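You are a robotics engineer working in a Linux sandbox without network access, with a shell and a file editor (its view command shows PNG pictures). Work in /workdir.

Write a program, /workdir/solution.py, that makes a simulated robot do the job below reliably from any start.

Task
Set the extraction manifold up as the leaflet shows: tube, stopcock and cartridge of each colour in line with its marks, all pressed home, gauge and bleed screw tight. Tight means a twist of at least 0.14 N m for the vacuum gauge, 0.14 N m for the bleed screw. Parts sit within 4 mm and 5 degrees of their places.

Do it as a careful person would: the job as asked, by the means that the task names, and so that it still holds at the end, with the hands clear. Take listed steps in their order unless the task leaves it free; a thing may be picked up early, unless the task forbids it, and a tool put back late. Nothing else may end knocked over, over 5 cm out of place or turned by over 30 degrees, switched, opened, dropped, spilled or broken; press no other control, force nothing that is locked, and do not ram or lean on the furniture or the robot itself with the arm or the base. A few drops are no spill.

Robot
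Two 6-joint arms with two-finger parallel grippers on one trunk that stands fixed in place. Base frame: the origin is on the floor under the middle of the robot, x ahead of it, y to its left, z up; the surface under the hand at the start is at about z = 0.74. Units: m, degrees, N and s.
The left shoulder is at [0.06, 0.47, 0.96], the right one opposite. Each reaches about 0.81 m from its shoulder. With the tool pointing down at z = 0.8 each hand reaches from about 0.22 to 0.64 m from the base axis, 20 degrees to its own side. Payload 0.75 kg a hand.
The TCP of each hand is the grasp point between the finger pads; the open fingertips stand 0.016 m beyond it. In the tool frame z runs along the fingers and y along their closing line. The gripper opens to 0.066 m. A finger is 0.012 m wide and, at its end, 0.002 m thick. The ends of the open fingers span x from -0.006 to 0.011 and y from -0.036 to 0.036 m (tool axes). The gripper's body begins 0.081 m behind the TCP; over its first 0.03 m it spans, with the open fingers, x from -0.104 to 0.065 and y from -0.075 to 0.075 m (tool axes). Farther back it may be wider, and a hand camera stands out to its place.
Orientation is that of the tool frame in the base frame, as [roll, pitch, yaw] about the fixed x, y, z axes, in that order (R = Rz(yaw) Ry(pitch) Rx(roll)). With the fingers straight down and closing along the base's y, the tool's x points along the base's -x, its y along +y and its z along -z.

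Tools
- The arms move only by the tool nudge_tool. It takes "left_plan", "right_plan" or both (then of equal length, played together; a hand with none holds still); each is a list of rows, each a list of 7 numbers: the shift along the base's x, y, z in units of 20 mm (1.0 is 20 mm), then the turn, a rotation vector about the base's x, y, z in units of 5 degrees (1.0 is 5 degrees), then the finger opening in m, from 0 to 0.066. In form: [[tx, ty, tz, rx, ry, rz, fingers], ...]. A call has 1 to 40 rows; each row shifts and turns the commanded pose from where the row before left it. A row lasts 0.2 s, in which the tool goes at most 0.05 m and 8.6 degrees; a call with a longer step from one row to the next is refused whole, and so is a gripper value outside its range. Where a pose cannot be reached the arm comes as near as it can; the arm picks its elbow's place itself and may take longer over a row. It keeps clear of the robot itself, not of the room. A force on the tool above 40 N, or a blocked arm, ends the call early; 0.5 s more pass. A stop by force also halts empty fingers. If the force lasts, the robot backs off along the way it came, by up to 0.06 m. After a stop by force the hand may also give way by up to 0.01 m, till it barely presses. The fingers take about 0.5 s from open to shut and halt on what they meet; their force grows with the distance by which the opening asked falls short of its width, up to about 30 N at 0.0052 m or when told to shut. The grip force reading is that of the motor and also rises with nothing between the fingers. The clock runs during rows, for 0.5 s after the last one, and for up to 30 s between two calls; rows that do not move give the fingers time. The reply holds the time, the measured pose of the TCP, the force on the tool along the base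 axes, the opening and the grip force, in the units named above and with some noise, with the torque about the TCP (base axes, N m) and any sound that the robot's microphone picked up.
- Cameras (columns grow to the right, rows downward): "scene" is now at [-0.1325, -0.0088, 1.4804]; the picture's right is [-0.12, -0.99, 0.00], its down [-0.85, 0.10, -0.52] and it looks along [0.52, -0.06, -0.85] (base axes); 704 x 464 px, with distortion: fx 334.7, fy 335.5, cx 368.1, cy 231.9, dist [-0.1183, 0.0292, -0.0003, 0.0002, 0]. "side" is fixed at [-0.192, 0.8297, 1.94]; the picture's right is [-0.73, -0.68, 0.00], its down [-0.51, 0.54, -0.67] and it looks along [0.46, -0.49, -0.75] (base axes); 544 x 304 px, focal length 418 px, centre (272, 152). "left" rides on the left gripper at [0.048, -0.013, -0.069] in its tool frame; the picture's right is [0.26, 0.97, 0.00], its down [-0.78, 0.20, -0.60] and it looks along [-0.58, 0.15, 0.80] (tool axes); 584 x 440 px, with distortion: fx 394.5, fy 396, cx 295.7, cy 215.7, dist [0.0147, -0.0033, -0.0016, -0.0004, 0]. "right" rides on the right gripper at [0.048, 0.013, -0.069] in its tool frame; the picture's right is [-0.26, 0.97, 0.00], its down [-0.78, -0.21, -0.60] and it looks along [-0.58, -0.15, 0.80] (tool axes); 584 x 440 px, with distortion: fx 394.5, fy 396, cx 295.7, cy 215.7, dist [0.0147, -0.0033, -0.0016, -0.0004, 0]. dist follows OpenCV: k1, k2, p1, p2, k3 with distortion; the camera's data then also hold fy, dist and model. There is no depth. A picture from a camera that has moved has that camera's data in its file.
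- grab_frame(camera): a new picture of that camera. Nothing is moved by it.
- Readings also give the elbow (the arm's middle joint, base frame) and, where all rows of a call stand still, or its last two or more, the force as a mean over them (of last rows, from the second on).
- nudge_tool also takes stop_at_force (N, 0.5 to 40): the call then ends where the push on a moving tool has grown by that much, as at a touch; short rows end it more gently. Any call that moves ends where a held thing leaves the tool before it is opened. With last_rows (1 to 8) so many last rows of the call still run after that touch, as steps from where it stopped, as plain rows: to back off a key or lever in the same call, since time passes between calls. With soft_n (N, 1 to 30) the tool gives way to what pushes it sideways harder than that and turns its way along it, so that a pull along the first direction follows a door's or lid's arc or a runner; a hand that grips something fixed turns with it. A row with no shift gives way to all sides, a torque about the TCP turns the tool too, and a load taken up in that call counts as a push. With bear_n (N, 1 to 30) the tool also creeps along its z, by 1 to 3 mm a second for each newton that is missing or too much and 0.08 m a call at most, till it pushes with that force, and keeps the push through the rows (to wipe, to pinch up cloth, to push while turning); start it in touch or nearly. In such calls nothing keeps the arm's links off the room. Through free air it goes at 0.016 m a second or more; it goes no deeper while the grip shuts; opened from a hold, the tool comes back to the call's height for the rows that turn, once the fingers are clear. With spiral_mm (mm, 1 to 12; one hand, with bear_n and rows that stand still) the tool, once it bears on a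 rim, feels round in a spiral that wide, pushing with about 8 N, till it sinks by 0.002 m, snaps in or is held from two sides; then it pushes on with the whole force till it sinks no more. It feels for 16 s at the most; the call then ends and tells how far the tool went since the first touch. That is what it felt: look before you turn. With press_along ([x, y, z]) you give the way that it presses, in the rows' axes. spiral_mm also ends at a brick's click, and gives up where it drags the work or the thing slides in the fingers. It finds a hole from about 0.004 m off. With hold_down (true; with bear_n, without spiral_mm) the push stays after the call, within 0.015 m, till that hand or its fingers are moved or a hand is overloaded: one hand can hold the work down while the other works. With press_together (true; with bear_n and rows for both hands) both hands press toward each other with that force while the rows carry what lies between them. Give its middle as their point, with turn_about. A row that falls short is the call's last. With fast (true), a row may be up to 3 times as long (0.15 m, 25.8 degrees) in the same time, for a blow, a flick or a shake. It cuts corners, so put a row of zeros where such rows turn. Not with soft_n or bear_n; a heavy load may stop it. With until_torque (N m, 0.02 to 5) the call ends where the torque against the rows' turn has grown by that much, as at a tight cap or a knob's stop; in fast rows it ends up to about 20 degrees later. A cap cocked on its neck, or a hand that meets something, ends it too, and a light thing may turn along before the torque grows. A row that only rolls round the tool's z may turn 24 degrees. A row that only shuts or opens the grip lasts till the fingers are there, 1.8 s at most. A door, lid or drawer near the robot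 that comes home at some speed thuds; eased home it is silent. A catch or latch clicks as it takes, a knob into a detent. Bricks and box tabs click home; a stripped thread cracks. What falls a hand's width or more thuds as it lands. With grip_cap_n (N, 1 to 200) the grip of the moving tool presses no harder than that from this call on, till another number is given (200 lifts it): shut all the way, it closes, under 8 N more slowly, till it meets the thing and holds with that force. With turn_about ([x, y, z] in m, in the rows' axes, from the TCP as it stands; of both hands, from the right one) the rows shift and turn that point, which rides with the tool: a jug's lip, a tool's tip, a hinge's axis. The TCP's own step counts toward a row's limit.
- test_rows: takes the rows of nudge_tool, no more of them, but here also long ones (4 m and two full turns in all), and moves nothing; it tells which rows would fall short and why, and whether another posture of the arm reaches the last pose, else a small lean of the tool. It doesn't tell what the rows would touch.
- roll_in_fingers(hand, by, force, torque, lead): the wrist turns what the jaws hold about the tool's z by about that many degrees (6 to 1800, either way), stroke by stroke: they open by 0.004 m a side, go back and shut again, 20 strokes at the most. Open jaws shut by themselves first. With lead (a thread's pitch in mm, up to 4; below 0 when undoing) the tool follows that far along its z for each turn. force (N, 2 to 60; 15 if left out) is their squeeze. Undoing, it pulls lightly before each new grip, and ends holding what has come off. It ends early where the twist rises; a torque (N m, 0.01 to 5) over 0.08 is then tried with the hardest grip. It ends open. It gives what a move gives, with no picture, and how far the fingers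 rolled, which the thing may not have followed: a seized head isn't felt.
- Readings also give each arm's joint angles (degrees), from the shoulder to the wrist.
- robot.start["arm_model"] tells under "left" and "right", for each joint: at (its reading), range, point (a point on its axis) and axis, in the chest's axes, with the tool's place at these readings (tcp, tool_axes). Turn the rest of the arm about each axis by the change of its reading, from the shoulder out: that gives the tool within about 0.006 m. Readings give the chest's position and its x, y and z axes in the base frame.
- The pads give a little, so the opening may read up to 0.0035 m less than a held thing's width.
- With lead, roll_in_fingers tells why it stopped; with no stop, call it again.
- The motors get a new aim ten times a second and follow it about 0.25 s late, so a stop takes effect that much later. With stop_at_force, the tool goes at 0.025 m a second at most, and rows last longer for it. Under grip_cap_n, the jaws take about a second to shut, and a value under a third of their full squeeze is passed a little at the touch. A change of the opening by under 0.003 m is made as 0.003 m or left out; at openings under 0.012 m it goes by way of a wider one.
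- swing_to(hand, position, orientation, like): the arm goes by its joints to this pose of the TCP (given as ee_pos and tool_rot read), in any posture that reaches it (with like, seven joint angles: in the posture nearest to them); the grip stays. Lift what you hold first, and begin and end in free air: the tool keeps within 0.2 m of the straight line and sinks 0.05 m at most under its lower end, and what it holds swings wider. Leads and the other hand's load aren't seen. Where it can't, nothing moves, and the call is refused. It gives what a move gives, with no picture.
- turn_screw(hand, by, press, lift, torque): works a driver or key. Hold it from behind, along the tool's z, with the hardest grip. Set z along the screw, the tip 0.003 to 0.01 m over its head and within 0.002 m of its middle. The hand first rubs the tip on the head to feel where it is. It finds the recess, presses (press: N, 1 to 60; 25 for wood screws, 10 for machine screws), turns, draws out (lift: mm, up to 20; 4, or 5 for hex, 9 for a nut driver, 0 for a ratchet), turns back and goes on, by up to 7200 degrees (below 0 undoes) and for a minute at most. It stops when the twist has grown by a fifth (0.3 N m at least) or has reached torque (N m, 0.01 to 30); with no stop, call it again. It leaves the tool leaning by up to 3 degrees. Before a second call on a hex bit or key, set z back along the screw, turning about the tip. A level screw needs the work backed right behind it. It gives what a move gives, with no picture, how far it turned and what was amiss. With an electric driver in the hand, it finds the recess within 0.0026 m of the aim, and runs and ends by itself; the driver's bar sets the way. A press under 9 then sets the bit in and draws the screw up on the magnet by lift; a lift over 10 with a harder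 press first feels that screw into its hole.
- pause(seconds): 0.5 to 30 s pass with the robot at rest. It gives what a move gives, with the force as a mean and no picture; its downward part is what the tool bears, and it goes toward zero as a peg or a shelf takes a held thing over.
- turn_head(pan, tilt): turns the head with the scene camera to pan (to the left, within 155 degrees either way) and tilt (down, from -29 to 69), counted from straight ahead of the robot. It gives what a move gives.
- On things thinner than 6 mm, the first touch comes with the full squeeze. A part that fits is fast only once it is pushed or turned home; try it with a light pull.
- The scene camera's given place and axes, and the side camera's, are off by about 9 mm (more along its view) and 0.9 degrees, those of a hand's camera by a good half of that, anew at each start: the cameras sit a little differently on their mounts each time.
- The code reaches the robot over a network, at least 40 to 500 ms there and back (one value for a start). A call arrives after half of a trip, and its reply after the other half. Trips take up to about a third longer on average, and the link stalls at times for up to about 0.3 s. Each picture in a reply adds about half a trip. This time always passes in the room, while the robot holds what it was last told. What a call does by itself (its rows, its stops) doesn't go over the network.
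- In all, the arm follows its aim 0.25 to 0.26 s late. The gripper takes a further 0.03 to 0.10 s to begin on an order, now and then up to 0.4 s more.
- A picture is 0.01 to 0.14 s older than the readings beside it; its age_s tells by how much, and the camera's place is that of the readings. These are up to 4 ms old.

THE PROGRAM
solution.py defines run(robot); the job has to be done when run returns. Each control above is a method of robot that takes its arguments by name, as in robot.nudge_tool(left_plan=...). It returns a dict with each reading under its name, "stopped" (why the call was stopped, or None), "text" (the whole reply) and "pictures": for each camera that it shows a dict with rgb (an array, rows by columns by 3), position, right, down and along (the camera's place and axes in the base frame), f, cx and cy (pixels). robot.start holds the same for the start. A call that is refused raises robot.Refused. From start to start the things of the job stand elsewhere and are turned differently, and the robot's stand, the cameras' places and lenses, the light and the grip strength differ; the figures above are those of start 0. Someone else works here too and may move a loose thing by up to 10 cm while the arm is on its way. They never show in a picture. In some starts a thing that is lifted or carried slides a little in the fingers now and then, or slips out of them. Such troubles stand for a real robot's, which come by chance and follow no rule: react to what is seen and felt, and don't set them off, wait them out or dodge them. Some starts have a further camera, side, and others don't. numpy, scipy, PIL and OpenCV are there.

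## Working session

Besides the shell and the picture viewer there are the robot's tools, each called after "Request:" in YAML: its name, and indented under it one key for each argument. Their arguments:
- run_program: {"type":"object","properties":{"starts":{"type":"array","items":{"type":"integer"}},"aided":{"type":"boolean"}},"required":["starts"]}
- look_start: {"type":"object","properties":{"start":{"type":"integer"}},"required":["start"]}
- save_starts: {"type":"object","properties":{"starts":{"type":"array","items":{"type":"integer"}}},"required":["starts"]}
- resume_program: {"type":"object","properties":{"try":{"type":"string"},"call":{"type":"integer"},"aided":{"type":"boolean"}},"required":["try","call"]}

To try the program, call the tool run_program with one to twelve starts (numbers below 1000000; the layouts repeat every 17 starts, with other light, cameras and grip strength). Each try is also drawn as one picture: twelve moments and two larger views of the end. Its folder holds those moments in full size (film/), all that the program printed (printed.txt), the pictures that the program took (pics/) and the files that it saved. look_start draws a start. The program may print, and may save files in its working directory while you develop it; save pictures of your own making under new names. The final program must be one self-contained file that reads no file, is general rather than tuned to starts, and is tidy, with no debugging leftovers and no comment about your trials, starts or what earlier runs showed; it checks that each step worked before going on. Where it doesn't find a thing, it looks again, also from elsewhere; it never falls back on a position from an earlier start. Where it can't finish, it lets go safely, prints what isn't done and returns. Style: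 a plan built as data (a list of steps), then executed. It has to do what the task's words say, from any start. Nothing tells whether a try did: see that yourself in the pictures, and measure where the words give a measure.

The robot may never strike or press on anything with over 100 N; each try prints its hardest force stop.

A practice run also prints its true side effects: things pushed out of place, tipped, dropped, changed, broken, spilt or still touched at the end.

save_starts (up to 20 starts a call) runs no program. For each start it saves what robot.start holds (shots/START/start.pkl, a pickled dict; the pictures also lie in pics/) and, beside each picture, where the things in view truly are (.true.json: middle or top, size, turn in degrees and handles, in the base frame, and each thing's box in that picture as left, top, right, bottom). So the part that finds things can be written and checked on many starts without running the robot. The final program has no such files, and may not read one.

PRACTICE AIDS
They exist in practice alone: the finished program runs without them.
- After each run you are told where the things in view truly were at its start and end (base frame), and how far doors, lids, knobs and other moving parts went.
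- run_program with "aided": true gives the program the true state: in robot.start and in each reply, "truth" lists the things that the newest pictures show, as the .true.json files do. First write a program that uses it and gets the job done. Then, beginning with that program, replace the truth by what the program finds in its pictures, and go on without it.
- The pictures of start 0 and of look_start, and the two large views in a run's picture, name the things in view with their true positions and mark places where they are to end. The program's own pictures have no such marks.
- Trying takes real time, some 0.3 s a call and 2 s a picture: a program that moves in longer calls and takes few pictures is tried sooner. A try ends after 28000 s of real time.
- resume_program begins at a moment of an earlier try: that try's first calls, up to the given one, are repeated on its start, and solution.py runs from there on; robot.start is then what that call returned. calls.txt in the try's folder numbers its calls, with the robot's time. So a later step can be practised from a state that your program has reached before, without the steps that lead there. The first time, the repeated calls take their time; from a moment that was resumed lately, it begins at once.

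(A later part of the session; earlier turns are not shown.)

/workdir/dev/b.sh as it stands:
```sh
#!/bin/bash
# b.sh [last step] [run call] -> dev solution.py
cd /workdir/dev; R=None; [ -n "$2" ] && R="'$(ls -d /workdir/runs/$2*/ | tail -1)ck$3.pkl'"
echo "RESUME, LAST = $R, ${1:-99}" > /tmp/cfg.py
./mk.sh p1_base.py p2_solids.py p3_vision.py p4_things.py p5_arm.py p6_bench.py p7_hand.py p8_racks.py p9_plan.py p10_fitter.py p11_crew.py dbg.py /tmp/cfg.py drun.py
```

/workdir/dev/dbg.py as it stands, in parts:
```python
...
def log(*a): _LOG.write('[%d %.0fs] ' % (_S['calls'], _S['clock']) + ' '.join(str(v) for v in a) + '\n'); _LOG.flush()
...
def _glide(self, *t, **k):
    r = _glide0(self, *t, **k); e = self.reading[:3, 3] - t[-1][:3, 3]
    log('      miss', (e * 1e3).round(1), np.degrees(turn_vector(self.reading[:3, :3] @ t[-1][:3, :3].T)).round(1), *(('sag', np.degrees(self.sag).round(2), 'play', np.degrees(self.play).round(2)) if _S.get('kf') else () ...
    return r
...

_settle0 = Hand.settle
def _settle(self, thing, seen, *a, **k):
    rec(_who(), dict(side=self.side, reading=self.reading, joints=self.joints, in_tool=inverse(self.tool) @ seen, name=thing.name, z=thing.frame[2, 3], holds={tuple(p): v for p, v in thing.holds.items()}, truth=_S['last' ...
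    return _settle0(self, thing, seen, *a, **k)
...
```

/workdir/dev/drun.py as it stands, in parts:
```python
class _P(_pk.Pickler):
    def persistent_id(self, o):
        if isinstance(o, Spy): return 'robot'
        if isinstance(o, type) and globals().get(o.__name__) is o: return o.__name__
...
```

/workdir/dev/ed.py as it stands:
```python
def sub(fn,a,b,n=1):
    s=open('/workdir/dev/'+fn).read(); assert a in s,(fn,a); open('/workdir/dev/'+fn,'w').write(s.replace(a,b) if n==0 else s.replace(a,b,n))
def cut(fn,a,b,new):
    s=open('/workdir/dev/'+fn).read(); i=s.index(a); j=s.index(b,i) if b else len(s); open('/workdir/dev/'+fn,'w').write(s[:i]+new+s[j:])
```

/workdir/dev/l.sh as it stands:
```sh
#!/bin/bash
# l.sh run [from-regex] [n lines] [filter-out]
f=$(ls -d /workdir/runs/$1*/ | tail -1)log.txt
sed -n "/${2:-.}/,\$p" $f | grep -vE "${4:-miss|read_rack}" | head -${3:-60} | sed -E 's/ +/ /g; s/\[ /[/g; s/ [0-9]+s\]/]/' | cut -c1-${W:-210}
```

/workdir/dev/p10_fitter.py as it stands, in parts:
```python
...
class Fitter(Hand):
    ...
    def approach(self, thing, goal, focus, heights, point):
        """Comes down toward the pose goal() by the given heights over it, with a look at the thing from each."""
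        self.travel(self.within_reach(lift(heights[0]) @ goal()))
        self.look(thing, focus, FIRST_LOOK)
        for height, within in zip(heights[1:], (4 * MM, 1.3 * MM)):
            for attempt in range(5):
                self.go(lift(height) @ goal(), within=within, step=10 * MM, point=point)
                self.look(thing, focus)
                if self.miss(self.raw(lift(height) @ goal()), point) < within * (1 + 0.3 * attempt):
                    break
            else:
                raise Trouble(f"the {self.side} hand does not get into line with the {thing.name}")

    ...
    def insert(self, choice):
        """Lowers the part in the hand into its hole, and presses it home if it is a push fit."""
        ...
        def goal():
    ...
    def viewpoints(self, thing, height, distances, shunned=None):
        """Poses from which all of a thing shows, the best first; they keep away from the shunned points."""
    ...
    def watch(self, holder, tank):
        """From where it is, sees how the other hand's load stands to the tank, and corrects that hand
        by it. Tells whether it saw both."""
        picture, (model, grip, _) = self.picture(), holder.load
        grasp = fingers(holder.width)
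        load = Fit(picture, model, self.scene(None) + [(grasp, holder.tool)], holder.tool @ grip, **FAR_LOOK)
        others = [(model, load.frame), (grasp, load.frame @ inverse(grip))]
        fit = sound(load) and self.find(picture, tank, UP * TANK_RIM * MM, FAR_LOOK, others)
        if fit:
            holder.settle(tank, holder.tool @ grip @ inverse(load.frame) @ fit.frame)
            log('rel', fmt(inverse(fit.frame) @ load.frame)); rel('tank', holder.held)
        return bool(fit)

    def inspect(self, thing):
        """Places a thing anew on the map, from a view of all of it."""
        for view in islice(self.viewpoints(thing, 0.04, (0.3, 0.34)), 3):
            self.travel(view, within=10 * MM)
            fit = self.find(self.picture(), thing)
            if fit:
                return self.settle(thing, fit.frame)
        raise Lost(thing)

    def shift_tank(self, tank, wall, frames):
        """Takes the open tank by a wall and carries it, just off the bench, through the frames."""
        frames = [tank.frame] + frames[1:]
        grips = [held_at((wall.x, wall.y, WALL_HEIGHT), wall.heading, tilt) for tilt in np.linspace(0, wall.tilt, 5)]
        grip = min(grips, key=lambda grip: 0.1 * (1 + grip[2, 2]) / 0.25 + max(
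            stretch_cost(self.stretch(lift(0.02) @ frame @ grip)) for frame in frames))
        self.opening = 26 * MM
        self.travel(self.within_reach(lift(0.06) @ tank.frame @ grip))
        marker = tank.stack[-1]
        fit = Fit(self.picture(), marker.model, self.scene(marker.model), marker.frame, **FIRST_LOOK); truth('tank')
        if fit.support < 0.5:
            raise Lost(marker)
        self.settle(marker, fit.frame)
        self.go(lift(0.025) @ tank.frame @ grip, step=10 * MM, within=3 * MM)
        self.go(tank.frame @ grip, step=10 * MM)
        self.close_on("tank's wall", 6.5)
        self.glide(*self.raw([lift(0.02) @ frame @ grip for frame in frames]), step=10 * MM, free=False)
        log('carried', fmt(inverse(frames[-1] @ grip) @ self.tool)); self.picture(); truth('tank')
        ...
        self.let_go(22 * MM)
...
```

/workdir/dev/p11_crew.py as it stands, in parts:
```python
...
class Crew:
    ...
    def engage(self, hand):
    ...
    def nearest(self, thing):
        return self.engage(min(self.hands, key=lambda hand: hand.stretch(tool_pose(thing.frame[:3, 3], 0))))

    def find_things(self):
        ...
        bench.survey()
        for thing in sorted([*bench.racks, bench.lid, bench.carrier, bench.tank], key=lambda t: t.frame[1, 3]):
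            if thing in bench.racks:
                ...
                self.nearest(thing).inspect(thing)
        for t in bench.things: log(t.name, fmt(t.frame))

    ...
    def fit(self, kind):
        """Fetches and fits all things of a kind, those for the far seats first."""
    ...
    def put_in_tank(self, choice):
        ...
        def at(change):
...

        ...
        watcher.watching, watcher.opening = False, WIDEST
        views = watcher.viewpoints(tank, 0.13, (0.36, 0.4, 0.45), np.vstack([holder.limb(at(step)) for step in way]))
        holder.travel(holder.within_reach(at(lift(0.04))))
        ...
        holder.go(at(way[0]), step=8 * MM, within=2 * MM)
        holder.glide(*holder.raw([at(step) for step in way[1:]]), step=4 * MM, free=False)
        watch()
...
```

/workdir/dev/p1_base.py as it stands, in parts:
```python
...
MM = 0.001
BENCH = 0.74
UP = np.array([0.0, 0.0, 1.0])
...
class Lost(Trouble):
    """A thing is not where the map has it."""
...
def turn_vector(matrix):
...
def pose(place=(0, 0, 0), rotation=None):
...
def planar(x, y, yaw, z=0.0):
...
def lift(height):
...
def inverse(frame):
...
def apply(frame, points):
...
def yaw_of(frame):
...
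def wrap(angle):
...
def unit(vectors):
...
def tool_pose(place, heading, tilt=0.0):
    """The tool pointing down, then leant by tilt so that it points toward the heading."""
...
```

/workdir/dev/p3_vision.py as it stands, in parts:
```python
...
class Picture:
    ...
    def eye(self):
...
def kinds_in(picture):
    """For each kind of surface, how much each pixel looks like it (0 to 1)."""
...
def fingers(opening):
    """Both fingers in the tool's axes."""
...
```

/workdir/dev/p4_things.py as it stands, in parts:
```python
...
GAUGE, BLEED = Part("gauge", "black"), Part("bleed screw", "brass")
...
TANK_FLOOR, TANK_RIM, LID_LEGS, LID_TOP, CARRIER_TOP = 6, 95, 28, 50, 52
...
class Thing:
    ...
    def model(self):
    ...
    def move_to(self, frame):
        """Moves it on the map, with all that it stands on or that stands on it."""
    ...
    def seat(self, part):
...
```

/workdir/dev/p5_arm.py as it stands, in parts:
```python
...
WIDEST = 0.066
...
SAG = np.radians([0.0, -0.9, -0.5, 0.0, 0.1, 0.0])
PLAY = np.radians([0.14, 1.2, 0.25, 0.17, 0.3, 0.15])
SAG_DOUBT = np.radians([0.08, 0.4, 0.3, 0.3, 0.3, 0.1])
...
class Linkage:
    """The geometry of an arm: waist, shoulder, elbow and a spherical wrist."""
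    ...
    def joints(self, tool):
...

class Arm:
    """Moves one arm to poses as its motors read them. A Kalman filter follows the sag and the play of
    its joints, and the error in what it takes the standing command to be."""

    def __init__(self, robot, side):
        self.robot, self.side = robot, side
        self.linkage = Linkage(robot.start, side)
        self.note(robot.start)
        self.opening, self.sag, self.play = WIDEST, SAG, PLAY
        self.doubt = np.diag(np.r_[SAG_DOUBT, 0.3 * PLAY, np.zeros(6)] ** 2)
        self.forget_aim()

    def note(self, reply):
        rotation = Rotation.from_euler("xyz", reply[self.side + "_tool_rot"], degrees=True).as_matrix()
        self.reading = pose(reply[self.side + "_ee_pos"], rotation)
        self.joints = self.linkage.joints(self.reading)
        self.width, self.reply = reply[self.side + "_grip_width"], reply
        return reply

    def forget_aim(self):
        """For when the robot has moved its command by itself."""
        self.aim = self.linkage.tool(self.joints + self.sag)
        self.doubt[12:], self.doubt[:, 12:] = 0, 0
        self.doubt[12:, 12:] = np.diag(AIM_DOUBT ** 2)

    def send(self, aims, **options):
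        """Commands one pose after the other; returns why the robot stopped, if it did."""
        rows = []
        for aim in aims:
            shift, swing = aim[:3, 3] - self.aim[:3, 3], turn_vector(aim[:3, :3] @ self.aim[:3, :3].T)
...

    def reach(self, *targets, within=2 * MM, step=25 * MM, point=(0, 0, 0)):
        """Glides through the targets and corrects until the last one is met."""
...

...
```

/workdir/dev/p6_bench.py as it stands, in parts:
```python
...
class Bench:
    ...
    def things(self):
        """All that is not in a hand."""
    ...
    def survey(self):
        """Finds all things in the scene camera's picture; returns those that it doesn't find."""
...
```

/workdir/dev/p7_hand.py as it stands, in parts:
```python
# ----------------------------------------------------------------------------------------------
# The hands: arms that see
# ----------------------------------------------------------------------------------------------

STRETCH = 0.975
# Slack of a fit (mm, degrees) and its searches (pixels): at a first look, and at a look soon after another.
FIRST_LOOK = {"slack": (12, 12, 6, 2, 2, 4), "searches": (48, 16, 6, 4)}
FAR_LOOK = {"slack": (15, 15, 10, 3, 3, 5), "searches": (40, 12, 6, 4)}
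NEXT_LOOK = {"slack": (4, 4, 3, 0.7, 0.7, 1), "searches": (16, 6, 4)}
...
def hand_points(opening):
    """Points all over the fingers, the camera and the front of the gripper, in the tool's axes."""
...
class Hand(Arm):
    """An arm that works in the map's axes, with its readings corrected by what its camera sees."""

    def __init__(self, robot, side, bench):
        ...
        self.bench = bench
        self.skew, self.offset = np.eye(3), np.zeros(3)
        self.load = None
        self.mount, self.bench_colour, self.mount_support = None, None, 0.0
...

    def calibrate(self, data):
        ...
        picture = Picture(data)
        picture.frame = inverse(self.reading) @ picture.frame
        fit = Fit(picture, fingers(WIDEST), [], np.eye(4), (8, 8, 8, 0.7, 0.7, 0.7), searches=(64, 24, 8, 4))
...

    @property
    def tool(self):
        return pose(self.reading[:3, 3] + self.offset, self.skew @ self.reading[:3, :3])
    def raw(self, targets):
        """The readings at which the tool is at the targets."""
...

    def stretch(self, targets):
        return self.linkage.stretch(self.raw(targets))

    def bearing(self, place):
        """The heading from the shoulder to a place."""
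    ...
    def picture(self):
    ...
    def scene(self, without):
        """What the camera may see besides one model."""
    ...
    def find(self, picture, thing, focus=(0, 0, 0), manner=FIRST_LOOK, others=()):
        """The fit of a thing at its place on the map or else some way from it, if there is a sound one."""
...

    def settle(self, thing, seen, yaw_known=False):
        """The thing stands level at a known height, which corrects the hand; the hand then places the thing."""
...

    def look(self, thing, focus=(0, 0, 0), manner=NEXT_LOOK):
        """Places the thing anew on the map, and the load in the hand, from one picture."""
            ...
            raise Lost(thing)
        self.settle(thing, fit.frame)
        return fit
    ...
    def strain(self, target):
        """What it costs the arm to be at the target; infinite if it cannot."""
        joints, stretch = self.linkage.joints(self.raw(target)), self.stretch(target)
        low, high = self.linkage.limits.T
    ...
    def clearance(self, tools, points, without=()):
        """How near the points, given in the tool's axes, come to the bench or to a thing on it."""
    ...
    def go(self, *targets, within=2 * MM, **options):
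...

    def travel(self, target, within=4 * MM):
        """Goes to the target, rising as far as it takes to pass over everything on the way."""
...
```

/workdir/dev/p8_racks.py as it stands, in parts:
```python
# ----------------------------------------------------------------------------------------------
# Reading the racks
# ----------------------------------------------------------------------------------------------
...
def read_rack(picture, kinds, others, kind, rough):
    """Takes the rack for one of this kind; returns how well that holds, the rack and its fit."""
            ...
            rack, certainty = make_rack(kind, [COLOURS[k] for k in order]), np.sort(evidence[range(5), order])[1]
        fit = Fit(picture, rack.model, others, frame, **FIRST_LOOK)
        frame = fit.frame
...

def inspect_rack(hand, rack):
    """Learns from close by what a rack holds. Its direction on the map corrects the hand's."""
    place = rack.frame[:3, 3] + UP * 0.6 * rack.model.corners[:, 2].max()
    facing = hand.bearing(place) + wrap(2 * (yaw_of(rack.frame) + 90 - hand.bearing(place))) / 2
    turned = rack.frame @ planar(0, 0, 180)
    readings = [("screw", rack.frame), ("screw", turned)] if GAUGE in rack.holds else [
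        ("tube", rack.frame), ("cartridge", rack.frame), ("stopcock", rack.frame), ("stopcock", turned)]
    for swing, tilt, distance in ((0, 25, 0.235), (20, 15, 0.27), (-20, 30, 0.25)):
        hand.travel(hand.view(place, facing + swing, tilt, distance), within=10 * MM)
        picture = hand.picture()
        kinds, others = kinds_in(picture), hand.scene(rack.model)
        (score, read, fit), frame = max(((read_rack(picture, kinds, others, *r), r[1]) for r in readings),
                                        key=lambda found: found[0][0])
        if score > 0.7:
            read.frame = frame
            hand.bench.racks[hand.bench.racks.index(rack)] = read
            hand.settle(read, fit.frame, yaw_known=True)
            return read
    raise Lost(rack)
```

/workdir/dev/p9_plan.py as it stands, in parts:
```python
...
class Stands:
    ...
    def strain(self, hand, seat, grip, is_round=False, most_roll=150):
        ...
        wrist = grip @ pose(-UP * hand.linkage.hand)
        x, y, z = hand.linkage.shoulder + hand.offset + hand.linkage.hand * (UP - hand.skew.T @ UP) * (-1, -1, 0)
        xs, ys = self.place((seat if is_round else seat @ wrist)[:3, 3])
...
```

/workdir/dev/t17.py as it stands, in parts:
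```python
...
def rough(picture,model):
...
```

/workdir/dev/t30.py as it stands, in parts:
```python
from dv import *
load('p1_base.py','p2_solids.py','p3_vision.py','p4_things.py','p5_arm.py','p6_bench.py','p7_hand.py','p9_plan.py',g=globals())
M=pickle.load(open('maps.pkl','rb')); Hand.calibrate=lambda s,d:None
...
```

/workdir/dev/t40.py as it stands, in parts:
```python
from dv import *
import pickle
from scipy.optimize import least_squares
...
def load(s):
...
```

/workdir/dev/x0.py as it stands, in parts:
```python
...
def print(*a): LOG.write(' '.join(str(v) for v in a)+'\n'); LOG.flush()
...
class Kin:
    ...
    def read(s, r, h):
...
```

```bash
cd /workdir/dev; sed -i 's/^import pickle$/import pickle; load("p1_base.py","p2_solids.py","p3_vision.py","p4_things.py","p5_arm.py",g=globals())/' t40.py; python t40.py
```

```text
q z
l 21 rms [0.58 0.29 0.63 0.25 0.18 0.07] q [ 0.   -0.06  0.52 -1.29 -0.18 -2.57] z 3.3
r 21 rms [0.57 0.65 0.88 0.29 0.17 0.06] q [-0.    0.29 -0.17  0.34  1.15  2.41] z 2.5
l 20 rms [0.74 0.99 1.3  0.41 0.38 0.18] q [-0.    0.05 -0.29 -6.19  0.26 -0.8 ] z 0.7
r 21 rms [1.16 0.35 1.23 0.31 0.3  0.06] q [-0.    0.43 -0.17 -2.27  0.08  1.72] z 2.4
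l 20 rms [0.51 0.48 0.54 0.2  0.32 0.1 ] q [ 0.    0.09  0.33 -2.2  -0.56  1.26] z 3.5
r 20 rms [0.7  0.49 0.96 0.29 0.21 0.06] q [ 0.    0.35 -0.21 -2.46 -2.05 -2.87] z 1.8
l 21 rms [0.52 0.67 0.5  0.35 0.29 0.06] q [ 0.    0.06  0.04 -3.08 -1.66 -3.23] z 2.0
r 21 rms [0.96 0.39 1.21 0.19 0.24 0.11] q [-0.    0.5  -0.43 -0.36  1.9  -1.29] z 2.7
l 20 rms [0.44 0.35 0.57 0.25 0.14 0.05] q [-0.   -0.01 -0.08 -1.95  0.61 -1.44] z 0.7
r 19 rms [0.76 0.4  1.11 0.28 0.24 0.05] q [-0.    0.31 -0.27  0.42 -0.36  1.22] z 1.8
q z tr tt
l 21 rms [0.56 0.27 0.66 0.23 0.15 0.07] q [-0.   -0.05  0.59 -1.29 -0.23 -1.29] tr [-0.   -0.15 -1.29] tt [ 0.47 -0.06  0.18] z 3.9
r 21 rms [0.63 0.33 0.88 0.27 0.15 0.05] q [-0.    0.28 -0.16  0.39  1.15  1.18] tr [-0.1  -0.08  1.18] tt [0.36 0.29 0.27] z 2.8
l 20 rms [0.73 0.87 1.32 0.31 0.36 0.18] q [ 0.    0.11 -0.11 -6.19  0.06 -0.35] tr [ 0.06 -0.28 -0.35] tt [0.82 0.28 1.07] z 2.9
r 21 rms [0.95 0.33 1.16 0.3  0.24 0.05] q [-0.    0.27 -0.14 -2.26  0.27  0.78] tr [-0.05  0.22  0.78] tt [ 0.02  0.12 -1.37] z 0.4
l 20 rms [0.31 0.27 0.5  0.19 0.23 0.06] q [ 0.    0.02  0.16 -2.2  -0.3   0.72] tr [0.1  0.22 0.72] tt [-0.39 -0.14 -1.72] z 0.6
r 20 rms [0.42 0.42 0.92 0.27 0.18 0.06] q [-0.    0.25 -0.15 -2.42 -1.99 -1.47] tr [ 0.03  0.13 -1.47] tt [0.29 0.59 0.03] z 1.8
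l 21 rms [0.28 0.3  0.44 0.24 0.23 0.07] q [-0.   -0.03  0.12 -3.07 -1.65 -1.29] tr [ 0.4   0.06 -1.29] tt [ 0.16  0.52 -0.64] z 1.3
r 21 rms [0.8  0.39 1.18 0.21 0.23 0.09] q [ 0.    0.43 -0.5  -0.33  2.08 -0.69] tr [-0.04  0.06 -0.69] tt [ 0.14  0.28 -0.91] z 1.0
l 20 rms [0.4  0.28 0.58 0.25 0.13 0.05] q [-0.   -0.02 -0.03 -1.95  0.59 -0.63] tr [ 0.1  -0.03 -0.63] tt [0.3  0.06 0.19] z 1.1
r 19 rms [0.74 0.31 1.1  0.24 0.24 0.05] q [-0.    0.26 -0.18  0.45 -0.36  0.66] tr [ 0.02 -0.12  0.66] tt [ 0.28  0.48 -1.18] z 0.7
q z tr tt g
l 21 rms [0.56 0.27 0.6  0.22 0.14 0.06] q [ 0.    0.05  1.   -1.3  -0.21 -1.31] tr [-0.   -0.13 -1.31] tt [ 0.44 -0.16 -0.01] g [-0.    0.02  0.87  0.2  -0.5   0.  ] z 3.8
r 21 rms [0.6  0.28 0.77 0.23 0.15 0.05] q [-0.   -0.47 -0.34  0.36  1.19  1.24] tr [-0.1  -0.07  1.24] tt [ 0.32  0.44 -0.09] g [ 0.   -0.46 -0.68  0.08  0.05  0.  ] z 1.1
l 20 rms [0.73 0.89 1.25 0.3  0.34 0.18] q [ 0.    0.32  0.24 -6.24  0.13 -0.33] tr [ 0.08 -0.22 -0.33] tt [ 0.6   0.29 -0.88] g [-0.    0.17  0.91  0.56 -0.26  0.  ] z 0.5
r 21 rms [0.93 0.34 1.12 0.29 0.22 0.06] q [-0.   -0.1  -0.27 -2.28  0.16  0.8 ] tr [-0.04  0.13  0.8 ] tt [0.27 0.23 0.13] g [ 0.   -0.3  -0.68 -0.43 -0.15  0.  ] z 2.3
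l 20 rms [0.34 0.25 0.46 0.17 0.23 0.07] q [ 0.    0.45 -0.4  -2.18 -0.32  0.72] tr [0.11 0.21 0.72] tt [-0.41 -0.08 -1.18] g [-0.    0.29 -0.65  0.04  0.11 -0.  ] z 1.6
r 20 rms [0.4  0.35 0.89 0.21 0.17 0.06] q [-0.   -0.67  0.12 -2.44 -2.   -1.47] tr [ 0.02  0.12 -1.47] tt [ 0.45  0.67 -0.85] g [ 0.   -0.83 -0.13 -0.02 -0.08  0.  ] z 0.6
l 21 rms [0.27 0.25 0.42 0.21 0.23 0.07] q [-0.    0.43  0.09 -3.06 -1.69 -1.25] tr [ 0.41  0.   -1.25] tt [0.36 0.69 0.6 ] g [ 0.    0.3   0.15 -0.26 -0.18  0.  ] z 3.5
r 21 rms [0.76 0.44 1.08 0.2  0.23 0.09] q [ 0.    0.15 -0.92 -0.36  2.07 -0.66] tr [-0.04  0.05 -0.67] tt [ 0.16  0.38 -0.58] g [ 0.   -0.15 -0.89 -0.03  0.07 -0.  ] z 0.9
l 20 rms [0.39 0.28 0.5  0.23 0.12 0.06] q [ 0.    0.34  0.3  -1.96  0.59 -0.63] tr [ 0.11 -0.   -0.63] tt [ 0.17  0.06 -0.25] g [ 0.    0.37  0.81  0.34 -0.38 -0.  ] z 0.7
r 19 rms [0.72 0.34 1.08 0.24 0.24 0.04] q [ 0.    0.5  -0.62  0.43 -0.42  0.67] tr [ 0.01 -0.13  0.67] tt [ 0.22  0.42 -0.49] g [-0.    0.19 -0.7   0.04  0.14 -0.  ] z 1.7
```

```bash
cd /workdir/dev; cat > t41.py <<'E'
from t40 import *
SD=np.r_[np.radians([.3,.3,.3,3,2,2.5]),.003]
def solve2(R,L):
    names=sorted({r['name'] for r in R}); x0=[]
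    for n in names:
        r=[r for r in R if r['name']==n][0]; f=r['reading']@r['in_tool']; x0+=[f[0,3],f[1,3],np.radians(yaw_of(f))]
    def res(x):
        p=x[:7]*SD; out=[]
        for r in R:
            f=lift(p[6])@L.tool(r['joints']+p[:6])@r['in_tool']; k=7+3*names.index(r['name'])
            d=inverse(planar(x[k],x[k+1],np.degrees(x[k+2]),BENCH))@f
            out.append(np.r_[d[:3,3]/MM,np.degrees(turn_vector(d[:3,:3]))*3])
        return np.r_[np.ravel(out),x[:7]]
    s=least_squares(res,np.r_[np.zeros(7),x0],x_scale=np.r_[np.ones(7),[.001,.001,.01]*len(names)],loss='soft_l1',f_scale=3)
    return s.x[:7]*SD
for s in (0,2,4,5,9):
    R,L=load(s)
    for side in ('left','right'):
        Rs=[r for r in R if r['side']==side]; Ls=L[side]
        p=solve2([r for r in Rs if r['name']!='tank'],Ls)
        out=[]
        for n in ('lid','carrier','tank'):
            e=[]
            for r in Rs:
                if r['name']==n:
                    t=[t for t in r['truth'] if n in t['name']]
                    if not t: continue
                    t=t[0]; f=lift(p[6])@Ls.tool(r['joints']+p[:6])@r['in_tool']
                    c=apply(f,(0.006*(n=='lid'),0,0)); d=c[:2]-np.array(t['centre'][:2]); u=unit(c[:2]-Ls.shoulder[:2])
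                    e.append((d@u*1e3,(u[0]*d[1]-u[1]*d[0])*1e3,wrap(2*(yaw_of(f)-t['yaw']))/2))
            if e: out+=[n,np.mean(e,0).round(1)]
        # few views
        rk=[r for r in Rs if 'rack' in r['name']]; nm=rk[-1]['name']
        few=[r for r in Rs[:4] if r['name']!='tank']+[r for r in rk[2:] if r['name']==nm][:3]
        p2=solve2(few,Ls)
        print(s,side[0],np.degrees(p[:6]),'%.1f'%(p[6]*1e3),*out,'| few',len(few),np.degrees(p2-p)[:6], 'fk %.2f'%max(np.linalg.norm((Ls.tool(r['joints'])-r['reading'])[:3,3])*1e3 for r in Rs))
E
python t41.py
```

```text
0 l [ 0.   -0.01  0.3  -1.29 -0.02 -2.61] 2.6 carrier [-0.4 -5.4 -0.3] | few 7 [-0.    0.01 -0.21 -0.04  0.2   0.01] fk 0.00
0 r [ 0.    0.23 -0.11  0.34  1.14  2.42] 2.3 lid [-3.   2.3 -0.2] tank [-0.9  4.3  0.1] | few 6 [-0.   -0.21  0.13  0.05  0.02  0.2 ] fk 0.00
2 l [ 0.    0.02 -0.19 -6.19  0.19 -0.79] 0.9 carrier [  3.  -12.   -2.1] | few 7 [-0.    0.02  0.    0.1  -0.02  0.23] fk 0.00
2 r [-0.    0.35 -0.1  -2.27  0.07  1.73] 2.2 lid [ 0.2 -3.9 -0.3] tank [ 2.4 -6.7 -1.8] | few 6 [ 0.   -0.31  0.36  0.01 -0.02  0.05] fk 0.00
4 l [ 0.    0.09  0.22 -2.2  -0.46  1.25] 2.9 carrier [ 0.9 -5.1 -0.3] | few 7 [-0.   -0.09 -0.02  0.03  0.1  -0.02] fk 0.00
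4 r [-0.    0.29 -0.14 -2.46 -2.07 -2.88] 1.8 lid [ 8.1 -5.6 -1.2] tank [  6.9 -12.1  -1.1] | few 6 [ 0.   -0.21  0.24  0.02  0.06  0.16] fk 0.00
5 l [ 0.    0.05  0.01 -3.08 -1.63 -3.25] 1.8 carrier [ 6.7 -6.7 -0.1] | few 7 [-0.    0.08 -0.2  -0.19  0.21  0.02] fk 0.00
5 r [-0.    0.39 -0.27 -0.36  1.84 -1.29] 2.5 lid [-3.6  1.8 -0.8] tank [-0.6  2.7 -1.4] | few 6 [ 0.   -0.29  0.15  0.06  0.14 -0.3 ] fk 0.00
9 l [ 0.   -0.01 -0.06 -1.95  0.59 -1.45] 0.7 carrier [ 0.5 -5.   0.1] | few 7 [-0.    0.07 -0.06  0.01 -0.02  0.11] fk 0.00
9 r [-0.    0.24 -0.18  0.42 -0.4   1.22] 1.8 lid [ 1.7 -0.7  0.3] tank [ 1.6 -1.6 -0.4] | few 6 [ 0.   -0.22  0.16  0.03 -0.09 -0.26] fk 0.00
```

```bash
cd /workdir/dev; mkdir -p bak5 && cp p*.py dbg.py bak5/
cat > /tmp/e.py <<'E'
import sys; sys.path.insert(0,'/workdir/dev')
from ed import *
import re
# arm
cut('p5_arm.py','class Arm:','    def forget_aim','''class Arm:
    """Moves one arm to poses. Its joints stand off their readings by offsets, and its shoulder off its
    given place by a shift. A Kalman filter follows the sag and the play of the joints, and the error in
    what it takes the standing command to be."""

    def __init__(self, robot, side):
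        self.robot, self.side = robot, side
        self.linkage = Linkage(robot.start, side)
        self.offsets, self.shift = np.zeros(6), np.zeros(3)
        self.note(robot.start)
        self.opening, self.sag, self.play = WIDEST, SAG, PLAY
        self.doubt = np.diag(np.r_[SAG_DOUBT, 0.3 * PLAY, np.zeros(6)] ** 2)
        self.forget_aim()

    def note(self, reply):
        rotation = Rotation.from_euler("xyz", reply[self.side + "_tool_rot"], degrees=True).as_matrix()
        self.joints = self.linkage.joints(pose(reply[self.side + "_ee_pos"] + self.shift, rotation)) + self.offsets
        self.tool = self.linkage.tool(self.joints)
        self.width, self.reply = reply[self.side + "_grip_width"], reply
        return reply

    def correct(self, offsets, shift):
        self.sag = self.sag - (offsets - self.offsets)
        self.linkage.shoulder = self.linkage.shoulder + shift - self.shift
        self.aim = pose(shift - self.shift) @ self.aim
        self.offsets, self.shift = offsets, shift
        self.note(self.reply)

''')
sub('p5_arm.py','self.reading','self.tool',0)
sub('p5_arm.py','def reach(','def go(')
# hand
cut('p7_hand.py','# Slack of a fit','Load =','''# Slack of a fit (mm, degrees) and its searches (pixels): before the arm's errors are known, at the first
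# look after a long way, and at a look soon after another.
ROUGH_LOOK = {"slack": (12, 12, 6, 2, 2, 4), "searches": (48, 16, 6, 4)}
FIRST_LOOK = {"slack": (8, 8, 2, 0.5, 0.5, 3), "searches": (32, 10, 6, 4)}
NEXT_LOOK = {"slack": (3, 3, 1.5, 0.4, 0.4, 1), "searches": (14, 6, 4)}
''')
sub('p7_hand.py','"""An arm that works in the map\'s axes, with its readings corrected by what its camera sees."""','"""An arm with a camera, which keeps the map up to date."""')
sub('p7_hand.py','        self.skew, self.offset = np.eye(3), np.zeros(3)\n','')
sub('p7_hand.py','inverse(self.reading) @ picture.frame','inverse(self.tool) @ picture.frame')
cut('p7_hand.py','    @property\n    def tool','    def bearing','''    def stretch(self, targets):
        return self.linkage.stretch(np.asarray(targets))

''')
cut('p7_hand.py','    def settle','    def look','''    def settle(self, thing, seen, focus=(0, 0, 0)):
        """Moves a thing on the map to where it is seen. Its height is known, and corrects the hand's."""
        level = pose(apply(seen, focus)) @ planar(0, 0, yaw_of(seen)) @ pose(-np.array(focus))
        self.correct(self.offsets, self.shift + UP * (thing.frame - level)[2, 3])
        thing.move_to(level)

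''')
sub('p7_hand.py','self.settle(thing, fit.frame)','self.settle(thing, fit.frame, focus)')
sub('p7_hand.py','self.linkage.joints(self.raw(target))','self.linkage.joints(target)')
cut('p7_hand.py','    def go(','    def travel','')
sub('p9_plan.py','hand.linkage.shoulder + hand.offset + hand.linkage.hand * (UP - hand.skew.T @ UP) * (-1, -1, 0)','hand.linkage.shoulder')
for f in ('p10_fitter.py','p11_crew.py'):
    s=open('/workdir/dev/'+f).read()
    s=s.replace('self.raw(lift(height) @ goal())','lift(height) @ goal()').replace('self.raw(target)','target').replace('*self.raw([lift(0.02) @ frame @ grip for frame in frames])','*[lift(0.02) @ frame @ grip for frame in frames]').replace('*holder.raw([at(step) for step in way[1:]])','*map(at, way[1:])').replace('self.reading','self.tool')
    open('/workdir/dev/'+f,'w').write(s)
sub('dbg.py','self.reading','self.tool',0)
cut('dbg.py','_settle0 =','class _P','')
E
python /tmp/e.py; grep -n 'raw\|reading\|skew\|FAR_LOOK\|yaw_known' p*.py
```

```text
p10_fitter.py:15:def threading(ends, sides):
p10_fitter.py:175:        load = Fit(picture, model, self.scene(None) + [(grasp, holder.tool)], holder.tool @ grip, **FAR_LOOK)
p10_fitter.py:177:        fit = sound(load) and self.find(picture, tank, UP * TANK_RIM * MM, FAR_LOOK, others)
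p11_crew.py:91:        way = min((threading(*corner) for corner in product((1, -1), repeat=2)), key=lambda way: holder.stretch(at(way[0])))
p1_base.py:3:The arms are soft and their readings are only roughly true, so every grasp and every insertion
p3_vision.py:188:        """Draws poses from handfuls of steps and takes the one that the most telling edges agree with."""
p3_vision.py:193:        drawn = np.random.default_rng(0).choice(chances.size, (1500, 8), p=chances / chances.sum())
p3_vision.py:194:        chosen, shifts = slopes[drawn // steps.shape[1]], self.matches.shifts.ravel()[drawn][..., None]
p5_arm.py:78:    """Moves one arm to poses. Its joints stand off their readings by offsets, and its shoulder off its
p7_hand.py:129:        """The target, drawn toward the shoulder as far as need be."""
p8_racks.py:37:    readings = [("screw", rack.frame), ("screw", turned)] if GAUGE in rack.holds else [
p8_racks.py:43:        (score, read, fit), frame = max(((read_rack(picture, kinds, others, *r), r[1]) for r in readings),
p8_racks.py:48:            hand.settle(read, fit.frame, yaw_known=True)Traceback (most recent call last):
  File "/tmp/e.py", line 66, in <module>
    cut('dbg.py','_settle0 =','class _P','')
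    ~~~^^^^^^^^^^^^^^^^^^^^^^^^^^^^^^^^^^^^^
  File "/workdir/dev/ed.py", line 4, in cut
    s=open('/workdir/dev/'+fn).read(); i=s.index(a); j=s.index(b,i) if b else len(s); open('/workdir/dev/'+fn,'w').write(s[:i]+new+s[j:])
                                                       ~~~~~~~^^^^^
ValueError: substring not found
```

```bash
cd /workdir/dev; cat > /tmp/e.py <<'E'
import sys; sys.path.insert(0,'/workdir/dev')
from ed import *
cut('dbg.py','_settle0 =',None,'')
sub('p8_racks.py','# Reading the racks','# The survey: what the racks hold, and how far the arms are off their readings')
sub('p8_racks.py','''# ----------------------------------------------------------------------------------------------

def shown''','''# ----------------------------------------------------------------------------------------------

ARM_DOUBT = np.r_[np.radians([0.8, 0.3, 0.3, 3.0, 2.0, 2.5]), np.array([4, 4, 3]) * MM]
MAP_DOUBT = np.array([12 * MM, 12 * MM, 2.5])
Sighting = namedtuple("Sighting", "hand readings thing in_tool")


def shown''')
sub('p8_racks.py','others, frame, **FIRST_LOOK','others, frame, **ROUGH_LOOK')
cut('p8_racks.py','def inspect_rack',None,'''def inspect_rack(hand, rack):
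    """Learns from close by what a rack holds; returns the rack as it is, and where it is seen."""
    place = rack.frame[:3, 3] + UP * 0.6 * rack.model.corners[:, 2].max()
    facing = hand.bearing(place) + wrap(2 * (yaw_of(rack.frame) + 90 - hand.bearing(place))) / 2
    turned = rack.frame @ planar(0, 0, 180)
    guesses = [("screw", rack.frame), ("screw", turned)] if GAUGE in rack.holds else [
        ("tube", rack.frame), ("cartridge", rack.frame), ("stopcock", rack.frame), ("stopcock", turned)]
    for swing, tilt, distance in ((0, 25, 0.235), (20, 15, 0.27), (-20, 30, 0.25)):
        hand.travel(hand.view(place, facing + swing, tilt, distance), within=10 * MM)
        picture = hand.picture()
        kinds, others = kinds_in(picture), hand.scene(rack.model)
        (score, read, fit), frame = max(((read_rack(picture, kinds, others, *guess), guess[1]) for guess in guesses),
                                        key=lambda found: found[0][0])
        if score > 0.7:
            read.frame = frame
            hand.bench.racks[hand.bench.racks.index(rack)] = read
            return read, fit.frame
    raise Lost(rack)


class Survey:
    """Finds the errors of both arms and the places of things that best fit all sightings of those things."""

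    def __init__(self, hands):
        self.hands, self.sightings, self.rough = hands, [], {}

    def record(self, hand, thing, seen):
        if np.linalg.norm((seen - thing.frame)[:2, 3]) > 35 * MM:
            self.sightings = [sighting for sighting in self.sightings if sighting.thing is not thing]
            self.rough[thing] = planar(*seen[:2, 3], yaw_of(seen), BENCH)
        self.rough.setdefault(thing, thing.frame)
        self.sightings.append(Sighting(hand, hand.joints - hand.offsets, thing, inverse(hand.tool) @ seen))
        best = least_squares(self._misfit, np.zeros(18 + 3 * len(self.rough)), loss="soft_l1", f_scale=3)
        errors, frames = self._unpack(best.x)
        for other, error in errors.items():
            other.correct(error[:6], error[6:])
        for other, frame in frames.items():
            other.frame = frame
        log('CAL', hand.side, np.degrees(hand.offsets).round(2), (hand.shift * 1e3).round(1), 'res', best.fun[-6:].round(1), 'rms %.2f' % best.fun[len(best.x):].std())

    def _unpack(self, unknowns):
        changes = unknowns[18:].reshape(-1, 3) * MAP_DOUBT
        return (dict(zip(self.hands, unknowns[:18].reshape(2, 9) * ARM_DOUBT)),
                {thing: frame @ planar(*change) for (thing, frame), change in zip(self.rough.items(), changes)})

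    def _misfit(self, unknowns):
        errors, frames = self._unpack(unknowns)
        misfits = [unknowns]
        for hand, readings, thing, in_tool in self.sightings:
            tool = pose(errors[hand][6:] - hand.shift) @ hand.linkage.tool(readings + errors[hand][:6])
            off = inverse(frames[thing]) @ tool @ in_tool
            misfits += [off[:3, 3] / MM, 3 * np.degrees(turn_vector(off[:3, :3]))]
        return np.concatenate(misfits)

    def circle(self, hand, thing):
        """Sights one thing from several sides."""
        for swing, tilt in ((-80, 20), (-35, 0), (35, 35), (80, 15)):
            place = thing.frame[:3, 3] + UP * 0.04
            view = hand.view(place, hand.bearing(place) + swing, tilt, 0.24)
            if np.isfinite(hand.strain(view)) and hand.clearance([view], hand_points(WIDEST)) > 0.04:
                hand.travel(view, within=15 * MM)
                fit = hand.find(hand.picture(), thing, manner=ROUGH_LOOK)
                if fit and fit.support > 0.6:
                    self.record(hand, thing, fit.frame)
''')
cut('p10_fitter.py','    def inspect(','    def shift_tank','''    def seek(self, thing):
        """Where a thing is, from a view of all of it."""
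        for view in islice(self.viewpoints(thing, 0.04, (0.3, 0.34)), 3):
            self.travel(view, within=10 * MM)
            fit = self.find(self.picture(), thing)
            if fit:
                return fit.frame
        raise Lost(thing)

    def inspect(self, thing):
        self.settle(thing, self.seek(thing))

''')
sub('p10_fitter.py','holder.tool @ grip, **FAR_LOOK)','holder.tool @ grip,\n                   (5, 5, 5, 1.5, 1.5, 2), inverse(grip)[:3, 3], (20, 8, 4))')
sub('p10_fitter.py','UP * TANK_RIM * MM, FAR_LOOK, others','rim, FIRST_LOOK, others')
sub('p10_fitter.py','        grasp = fingers(holder.width)','        grasp, rim = fingers(holder.width), UP * TANK_RIM * MM')
sub('p10_fitter.py','inverse(load.frame) @ fit.frame)','inverse(load.frame) @ fit.frame, rim)')
sub('p10_fitter.py',"log('rel', ","log('link', (load.change[:3] * 1e3).round(1), 'rel', ")
sub('p10_fitter.py','self.settle(thing, fit.frame)\n            picture.frame','self.settle(thing, fit.frame, seat[:3, 3])\n            picture.frame')
cut('p11_crew.py','        for thing in sorted([*bench.racks','        for t in bench.things: log','''        survey = Survey(self.hands)
        sides = {thing: self.nearest(thing) for thing in (*bench.racks, bench.lid, bench.carrier)}
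        for hand in map(self.engage, self.hands):
            own = [thing for thing, nearest in sides.items() if nearest is hand]
            for index, thing in enumerate(own):
                if thing in bench.racks:
                    own[index], seen = inspect_rack(hand, thing)
                    survey.record(hand, own[index], seen)
                else:
                    survey.record(hand, thing, hand.seek(thing))
            survey.circle(hand, min([t for t in own if t in bench.racks] or [bench.tank], key=hand.distance))
            survey.record(hand, bench.tank, hand.seek(bench.tank))
''')
sub('p11_crew.py','return self.engage(min(self.hands, key=lambda hand: hand.stretch(tool_pose(thing.frame[:3, 3], 0))))','return min(self.hands, key=lambda hand: hand.distance(thing))')
sub('p11_crew.py','watcher.viewpoints(tank, 0.13,','watcher.viewpoints(tank, 0.09,')
sub('p7_hand.py','    def bearing','''    def distance(self, thing):
        return np.linalg.norm(thing.frame[:3, 3] - self.linkage.shoulder)

    def bearing''')
E
python /tmp/e.py; ./b.sh
```

```text
(no output)
```

Request:
run_program:
  starts: [2]
  aided: true

```text
start 2: the program ran to its end; ended at 337 s after 151 calls; force stops 0; side effects: wj tube green is still touched; picture: runs/024_start2/film.png
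truly, at the start (base frame, m): manifold tank middle [0.387, -0.079, 0.787], turned -160.0 degrees; tube carrier middle [0.265, 0.291, 0.782], turned -86.0 degrees; manifold lid middle [0.296, -0.337, 0.765], turned -88.0 degrees; red collection tube middle [0.42, 0.253, 0.781], turned -63.0 degrees; yellow collection tube middle [0.37, 0.352, 0.781], turned -63.0 degrees; green collection tube middle [0.436, 0.22, 0.781], turned -63.0 degrees; blue collection tube middle [0.386, 0.319, 0.781], turned -63.0 degrees; purple collection tube middle [0.403, 0.286, 0.781], turned -63.0 degrees; red stopcock middle [0.41, -0.357, 0.766], turned -96.0 degrees; red cartridge middle [0.515, 0.328, 0.781], turned -87.0 degrees; yellow stopcock middle [0.405, -0.394, 0.766], turned -96.0 degrees; yellow cartridge middle [0.521, 0.217, 0.781], turned -87.0 degrees; green stopcock middle [0.418, -0.284, 0.766], turned -96.0 degrees; green cartridge middle [0.517, 0.291, 0.781], turned -87.0 degrees; blue stopcock middle [0.401, -0.431, 0.766], turned -96.0 degrees; blue cartridge middle [0.513, 0.365, 0.781], turned -87.0 degrees
truly, at the end (base frame, m): manifold tank middle [0.309, -0.027, 0.787], turned -91.0 degrees; tube carrier middle [0.31, -0.026, 0.788], turned -91.0 degrees; manifold lid middle [0.296, -0.337, 0.765], turned -88.0 degrees; red collection tube middle [0.42, 0.253, 0.781], turned -64.0 degrees; yellow collection tube middle [0.371, 0.352, 0.781], turned -64.0 degrees; green collection tube middle [0.31, -0.027, 0.788], turned -117.0 degrees; blue collection tube middle [0.31, -0.061, 0.788], turned -107.0 degrees; purple collection tube middle [0.309, -0.095, 0.787], turned -90.0 degrees; red stopcock middle [0.41, -0.357, 0.766], turned -96.0 degrees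; red cartridge middle [0.515, 0.328, 0.781], turned -87.0 degrees; yellow stopcock middle [0.405, -0.394, 0.766], turned -96.0 degrees; yellow cartridge middle [0.521, 0.217, 0.781], turned -87.0 degrees; green stopcock middle [0.418, -0.284, 0.766], turned -96.0 degrees; green cartridge middle [0.517, 0.291, 0.781], turned -87.0 degrees; blue stopcock middle [0.401, -0.431, 0.766], turned -96.0 degrees; blue cartridge middle [0.513, 0.365, 0.781], turned -87.0 degrees
failed in put the tubes into the carrier
```

```bash
cd /workdir/dev; W=170 ./l.sh 024 . 200 'read_rack|miss|nudge|CK|fit p' | head -90
```

```text
[0] ###### 0 find the things
[3] turn_ r 0 find_things {'pan': 0, 'tilt': 45} F [0.6 0.7 4. ] w65.9 z1029.9
[6] CAL left [0.49 -0.01 -0. -5.83 0.12 -1.3 ] [1.1 0.9 0.2] res [0. -0.1 -0. 0.4 0.1 -0.1] rms 0.15
[8] CAL left [1.08 -0.04 -0.04 -5.84 -0.09 -0.92] [2. 1.6 0.3] res [0.1 -0.1 -0.5 -0.1 0.1 -0.1] rms 0.25
[10] CAL left [1.08 0.11 -0.08 -5.8 -0.02 -0.76] [2.6 1.8 1.6] res [0. -0. -0.9 0.1 -0.9 0.1] rms 0.46
[12] CAL left [1.09 0.08 -0.2 -6.03 0.16 -0.64] [2.8 1.8 1.3] res [-0.1 -0.1 0.3 1. 1.6 -0.2] rms 0.57
[14] CAL left [1.12 0.07 -0.23 -6.07 0.13 -0.51] [2.7 1.8 0.8] res [-0.4 0.1 1.2 -0. 1.7 0.2] rms 0.66
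[16] CAL left [1.1 0. -0.25 -6.09 0.25 -0.52] [2.8 1.8 0.3] res [1. -0.4 -0.1 -1.4 0.4 0.8] rms 0.71
[18] CAL left [1.09 -0.01 -0.24 -6.07 0.25 -0.56] [2.8 1.8 0.2] res [0.1 -0.2 0.4 -0.8 0.2 -0.3] rms 0.68
[20] CAL left [1.33 -0.04 -0.23 -6.07 0.24 -0.42] [3.4 1.2 0.2] res [0.1 -0. -0.9 1.6 -0.3 0. ] rms 0.70
[23] CAL right [-0.27 -0.02 -0.02 -1.73 0.28 0.97] [0.3 -0.6 -0. ] res [-0. -0. 0. -0.1 -0. 0. ] rms 0.66
[25] CAL right [-0.18 -0.07 -0.04 -1.62 0.7 1.42] [0.7 -0.4 0.5] res [-0. -0. -0.4 0.7 0. -0. ] rms 0.64
[27] CAL right [-0.11 0.01 -0.01 -2.02 0.56 1.95] [0.8 -0.6 0.7] res [-0. -0. -0.3 -0.4 -0.3 -0. ] rms 0.62
[29] CAL right [-0.12 0.03 0.09 -2.12 0.34 2.02] [0.8 -0.7 1.1] res [-0.1 -0.5 -0.2 -0.2 -0.6 -0.2] rms 0.61
[31] CAL right [-0.15 0.06 0.11 -2.18 0.21 1.97] [0.7 -0.8 1.1] res [-0.3 -0.3 0.1 -0.6 0. -0. ] rms 0.59
[33] CAL right [-0.2 0.07 0.15 -2.22 0.08 1.77] [0.5 -0.8 1.1] res [-0.1 -0. 0.4 -0.1 0.7 -0.2] rms 0.59
[35] CAL right [-0.19 0.08 0.12 -2.25 0.1 1.79] [0.5 -0.8 0.9] res [0. 0.3 0.7 0.2 0.1 -0.2] rms 0.58
[37] CAL right [0.28 0.09 0.16 -2.25 0.07 1.64] [-0.8 -4.1 1.3] res [-0.2 -0.1 -1.3 -1.8 1. -0.5] rms 0.62
[37] tank (389.1 -85.6 740.0|-0.0 -0.0 -160.9)
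[37] carrier (267.7 286.8 740.0|0.0 0.0 -86.7)
[37] lid (296.2 -337.9 740.0|0.0 0.0 -87.9)
[37] tube rack (406.8 282.1 740.0|0.0 0.0 -63.9)
[37] cartridge rack (521.2 287.5 740.0|0.0 0.0 -87.6)
[37] stopcock rack (412.9 -366.0 740.0|-0.0 -0.0 -96.9)
[37] screw rack (513.6 -310.2 740.0|0.0 0.0 -70.5)
[37] leaflet (914.0 -102.0 740.0|0.0 0.0 -90.0)
[37] ###### 1 bring the tank within reach for the carrier
[37] MOVE right Wall(x=0, y=36, heading=180, tilt=28, price=1.0) (389.1 -85.6 740.0|-0.0 -0.0 -160.9) (309.1 -25.6 740.0|-0.0 -0.0 -90.9)
[39] TRUE manifold tank [0.387, -0.079, 0.787] -160.0 0 [0.74, 0.835]
[44] carried (6.0 -2.3 -1.3|-0.7 2.0 -0.0)
[45] TRUE manifold tank [0.31, -0.027, 0.788] -91.0 0 [0.74, 0.835]
[49] goal (309.1 -25.6 740.0|-0.0 -0.0 -90.9)
[51] tank (313.0 -34.4 740.0|-0.0 -0.0 -90.8)
[51] TRUE manifold tank [0.309, -0.027, 0.787] -91.0 0 [0.74, 0.835]
[51] ###### 2 set the carrier into the tank
[51] ===== carrier left cost 0.07 tilt 8 turns 0 0
[67] link [3.6 -0.5 -0. ] rel (3.6 0.0 129.0|-0.2 0.5 0.5)
[67] TRUE carrier in tank [4. 1.1 169. ] yaw 1.0 tilts 0 1 foot [0.865, 0.953] base [0.309, -0.027, 0.787] -91.0
[71] link [4.5 -1.6 -2.4] rel (6.4 3.0 135.5|12.4 -3.4 0.1)
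[71] TRUE carrier in tank [4.1 -5.9 175. ] yaw 0.0 tilts 0 13 foot [0.86, 0.97] base [0.309, -0.027, 0.787] -91.0
[75] link [7.1 -0.7 -4.2] rel (0.1 0.8 74.2|1.2 -0.8 0.3)
[75] TRUE carrier in tank [-1. -0. 117.] yaw 0.0 tilts 0 1 foot [0.814, 0.9] base [0.309, -0.027, 0.787] -91.0
[80] link [2.1 0.5 2. ] rel (-0.9 -2.3 25.7|0.0 -0.0 -0.5)
[80] TRUE carrier in tank [-1. -0. 66.] yaw 0.0 tilts 0 0 foot [0.764, 0.849] base [0.309, -0.027, 0.787] -91.0
[83] TRUE carrier in tank [-2. 1. 48.] yaw 0.0 tilts 0 0 foot [0.746, 0.83] base [0.309, -0.027, 0.787] -91.0
[84] ###### 3 bring the tank within reach for the tubes
[84] ###### 4 put the tubes into the carrier
[84] ===== purple tube left cost 0.19 tilt 24 turns 0 0
[100] over (-0.0 -0.2 52.1|0.1 -0.1 0.3) grip (0.3 -0.0 73.1|0.8 155.0 0.3)
[100] TRUE purple collection in carrier [69. -0.8 98. ] yaw 0.0 tilts 0 0 foot [0.801, 0.876] base [0.31, -0.025, 0.788] -91.0
[102] in (-0.8 0.3 35.4|-0.0 0.8 0.2) grip (0.4 -0.0 72.9|0.8 154.3 0.3)
[102] TRUE purple collection in carrier [69. 0.2 82. ] yaw 0.0 tilts 0 1 foot [0.784, 0.859] base [0.31, -0.025, 0.788] -91.0
[104] home (-0.4 0.3 1.4|0.1 0.0 -0.2) grip (0.3 -0.0 72.9|0.5 154.3 -0.1)
[104] TRUE purple collection in carrier [68. 0.2 48. ] yaw 0.0 tilts 0 0 foot [0.75, 0.825] base [0.31, -0.025, 0.788] -91.0
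[107] TRUE purple collection in carrier [68. 0.2 47. ] yaw 0.0 tilts 0 0 foot [0.75, 0.825] base [0.31, -0.025, 0.788] -91.0
[107] ===== blue tube left cost 0.11 tilt 16 turns 15 0
[123] over (0.9 0.1 52.7|0.2 -0.1 0.1) grip (-0.6 0.0 72.3|-0.2 162.9 -0.1)
[123] TRUE blue collection in carrier [35. -0.4 100. ] yaw -16.0 tilts 0 0 foot [0.802, 0.877] base [0.31, -0.025, 0.788] -91.0
[125] in (-0.4 0.1 35.3|0.1 0.5 -0.2) grip (-0.7 0.0 72.3|-0.2 162.5 -0.2)
[125] TRUE blue collection in carrier [34. -0.4 82. ] yaw -16.0 tilts 0 0 foot [0.785, 0.86] base [0.31, -0.025, 0.788] -91.0
[127] home (0.3 0.6 2.1|0.1 0.0 -0.3) grip (-0.7 0.0 72.3|-0.2 162.6 -0.2)
[127] TRUE blue collection in carrier [34. 0.6 49. ] yaw -16.0 tilts 0 0 foot [0.751, 0.826] base [0.31, -0.026, 0.788] -91.0
[130] TRUE blue collection in carrier [34. 0.6 48. ] yaw -16.0 tilts 0 0 foot [0.75, 0.825] base [0.31, -0.026, 0.788] -91.0
[130] ===== green tube left cost 0.03 tilt 8 turns 30 0
[147] over (0.7 0.6 52.7|0.1 -0.2 0.2) grip (0.6 -0.0 73.5|-0.4 171.7 0.2)
[147] TRUE green collection in carrier [0. 0. 100.] yaw -28.0 tilts 0 1 foot [0.803, 0.878] base [0.31, -0.026, 0.788] -91.0
[149] in (-0.9 0.2 36.5|-0.1 1.0 -0.0) grip (0.5 -0.0 73.3|-0.3 170.6 0.5)
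[149] TRUE green collection in carrier [0. 0. 84.] yaw -27.0 tilts 0 0 foot [0.786, 0.861] base [0.31, -0.026, 0.788] -91.0
[151] CRASH Traceback (most recent call last): / 1898, in run / 1748, in fit / 1566, in insert / 1072, in look / <run_path>.Lost: the carrier was not found / 
```

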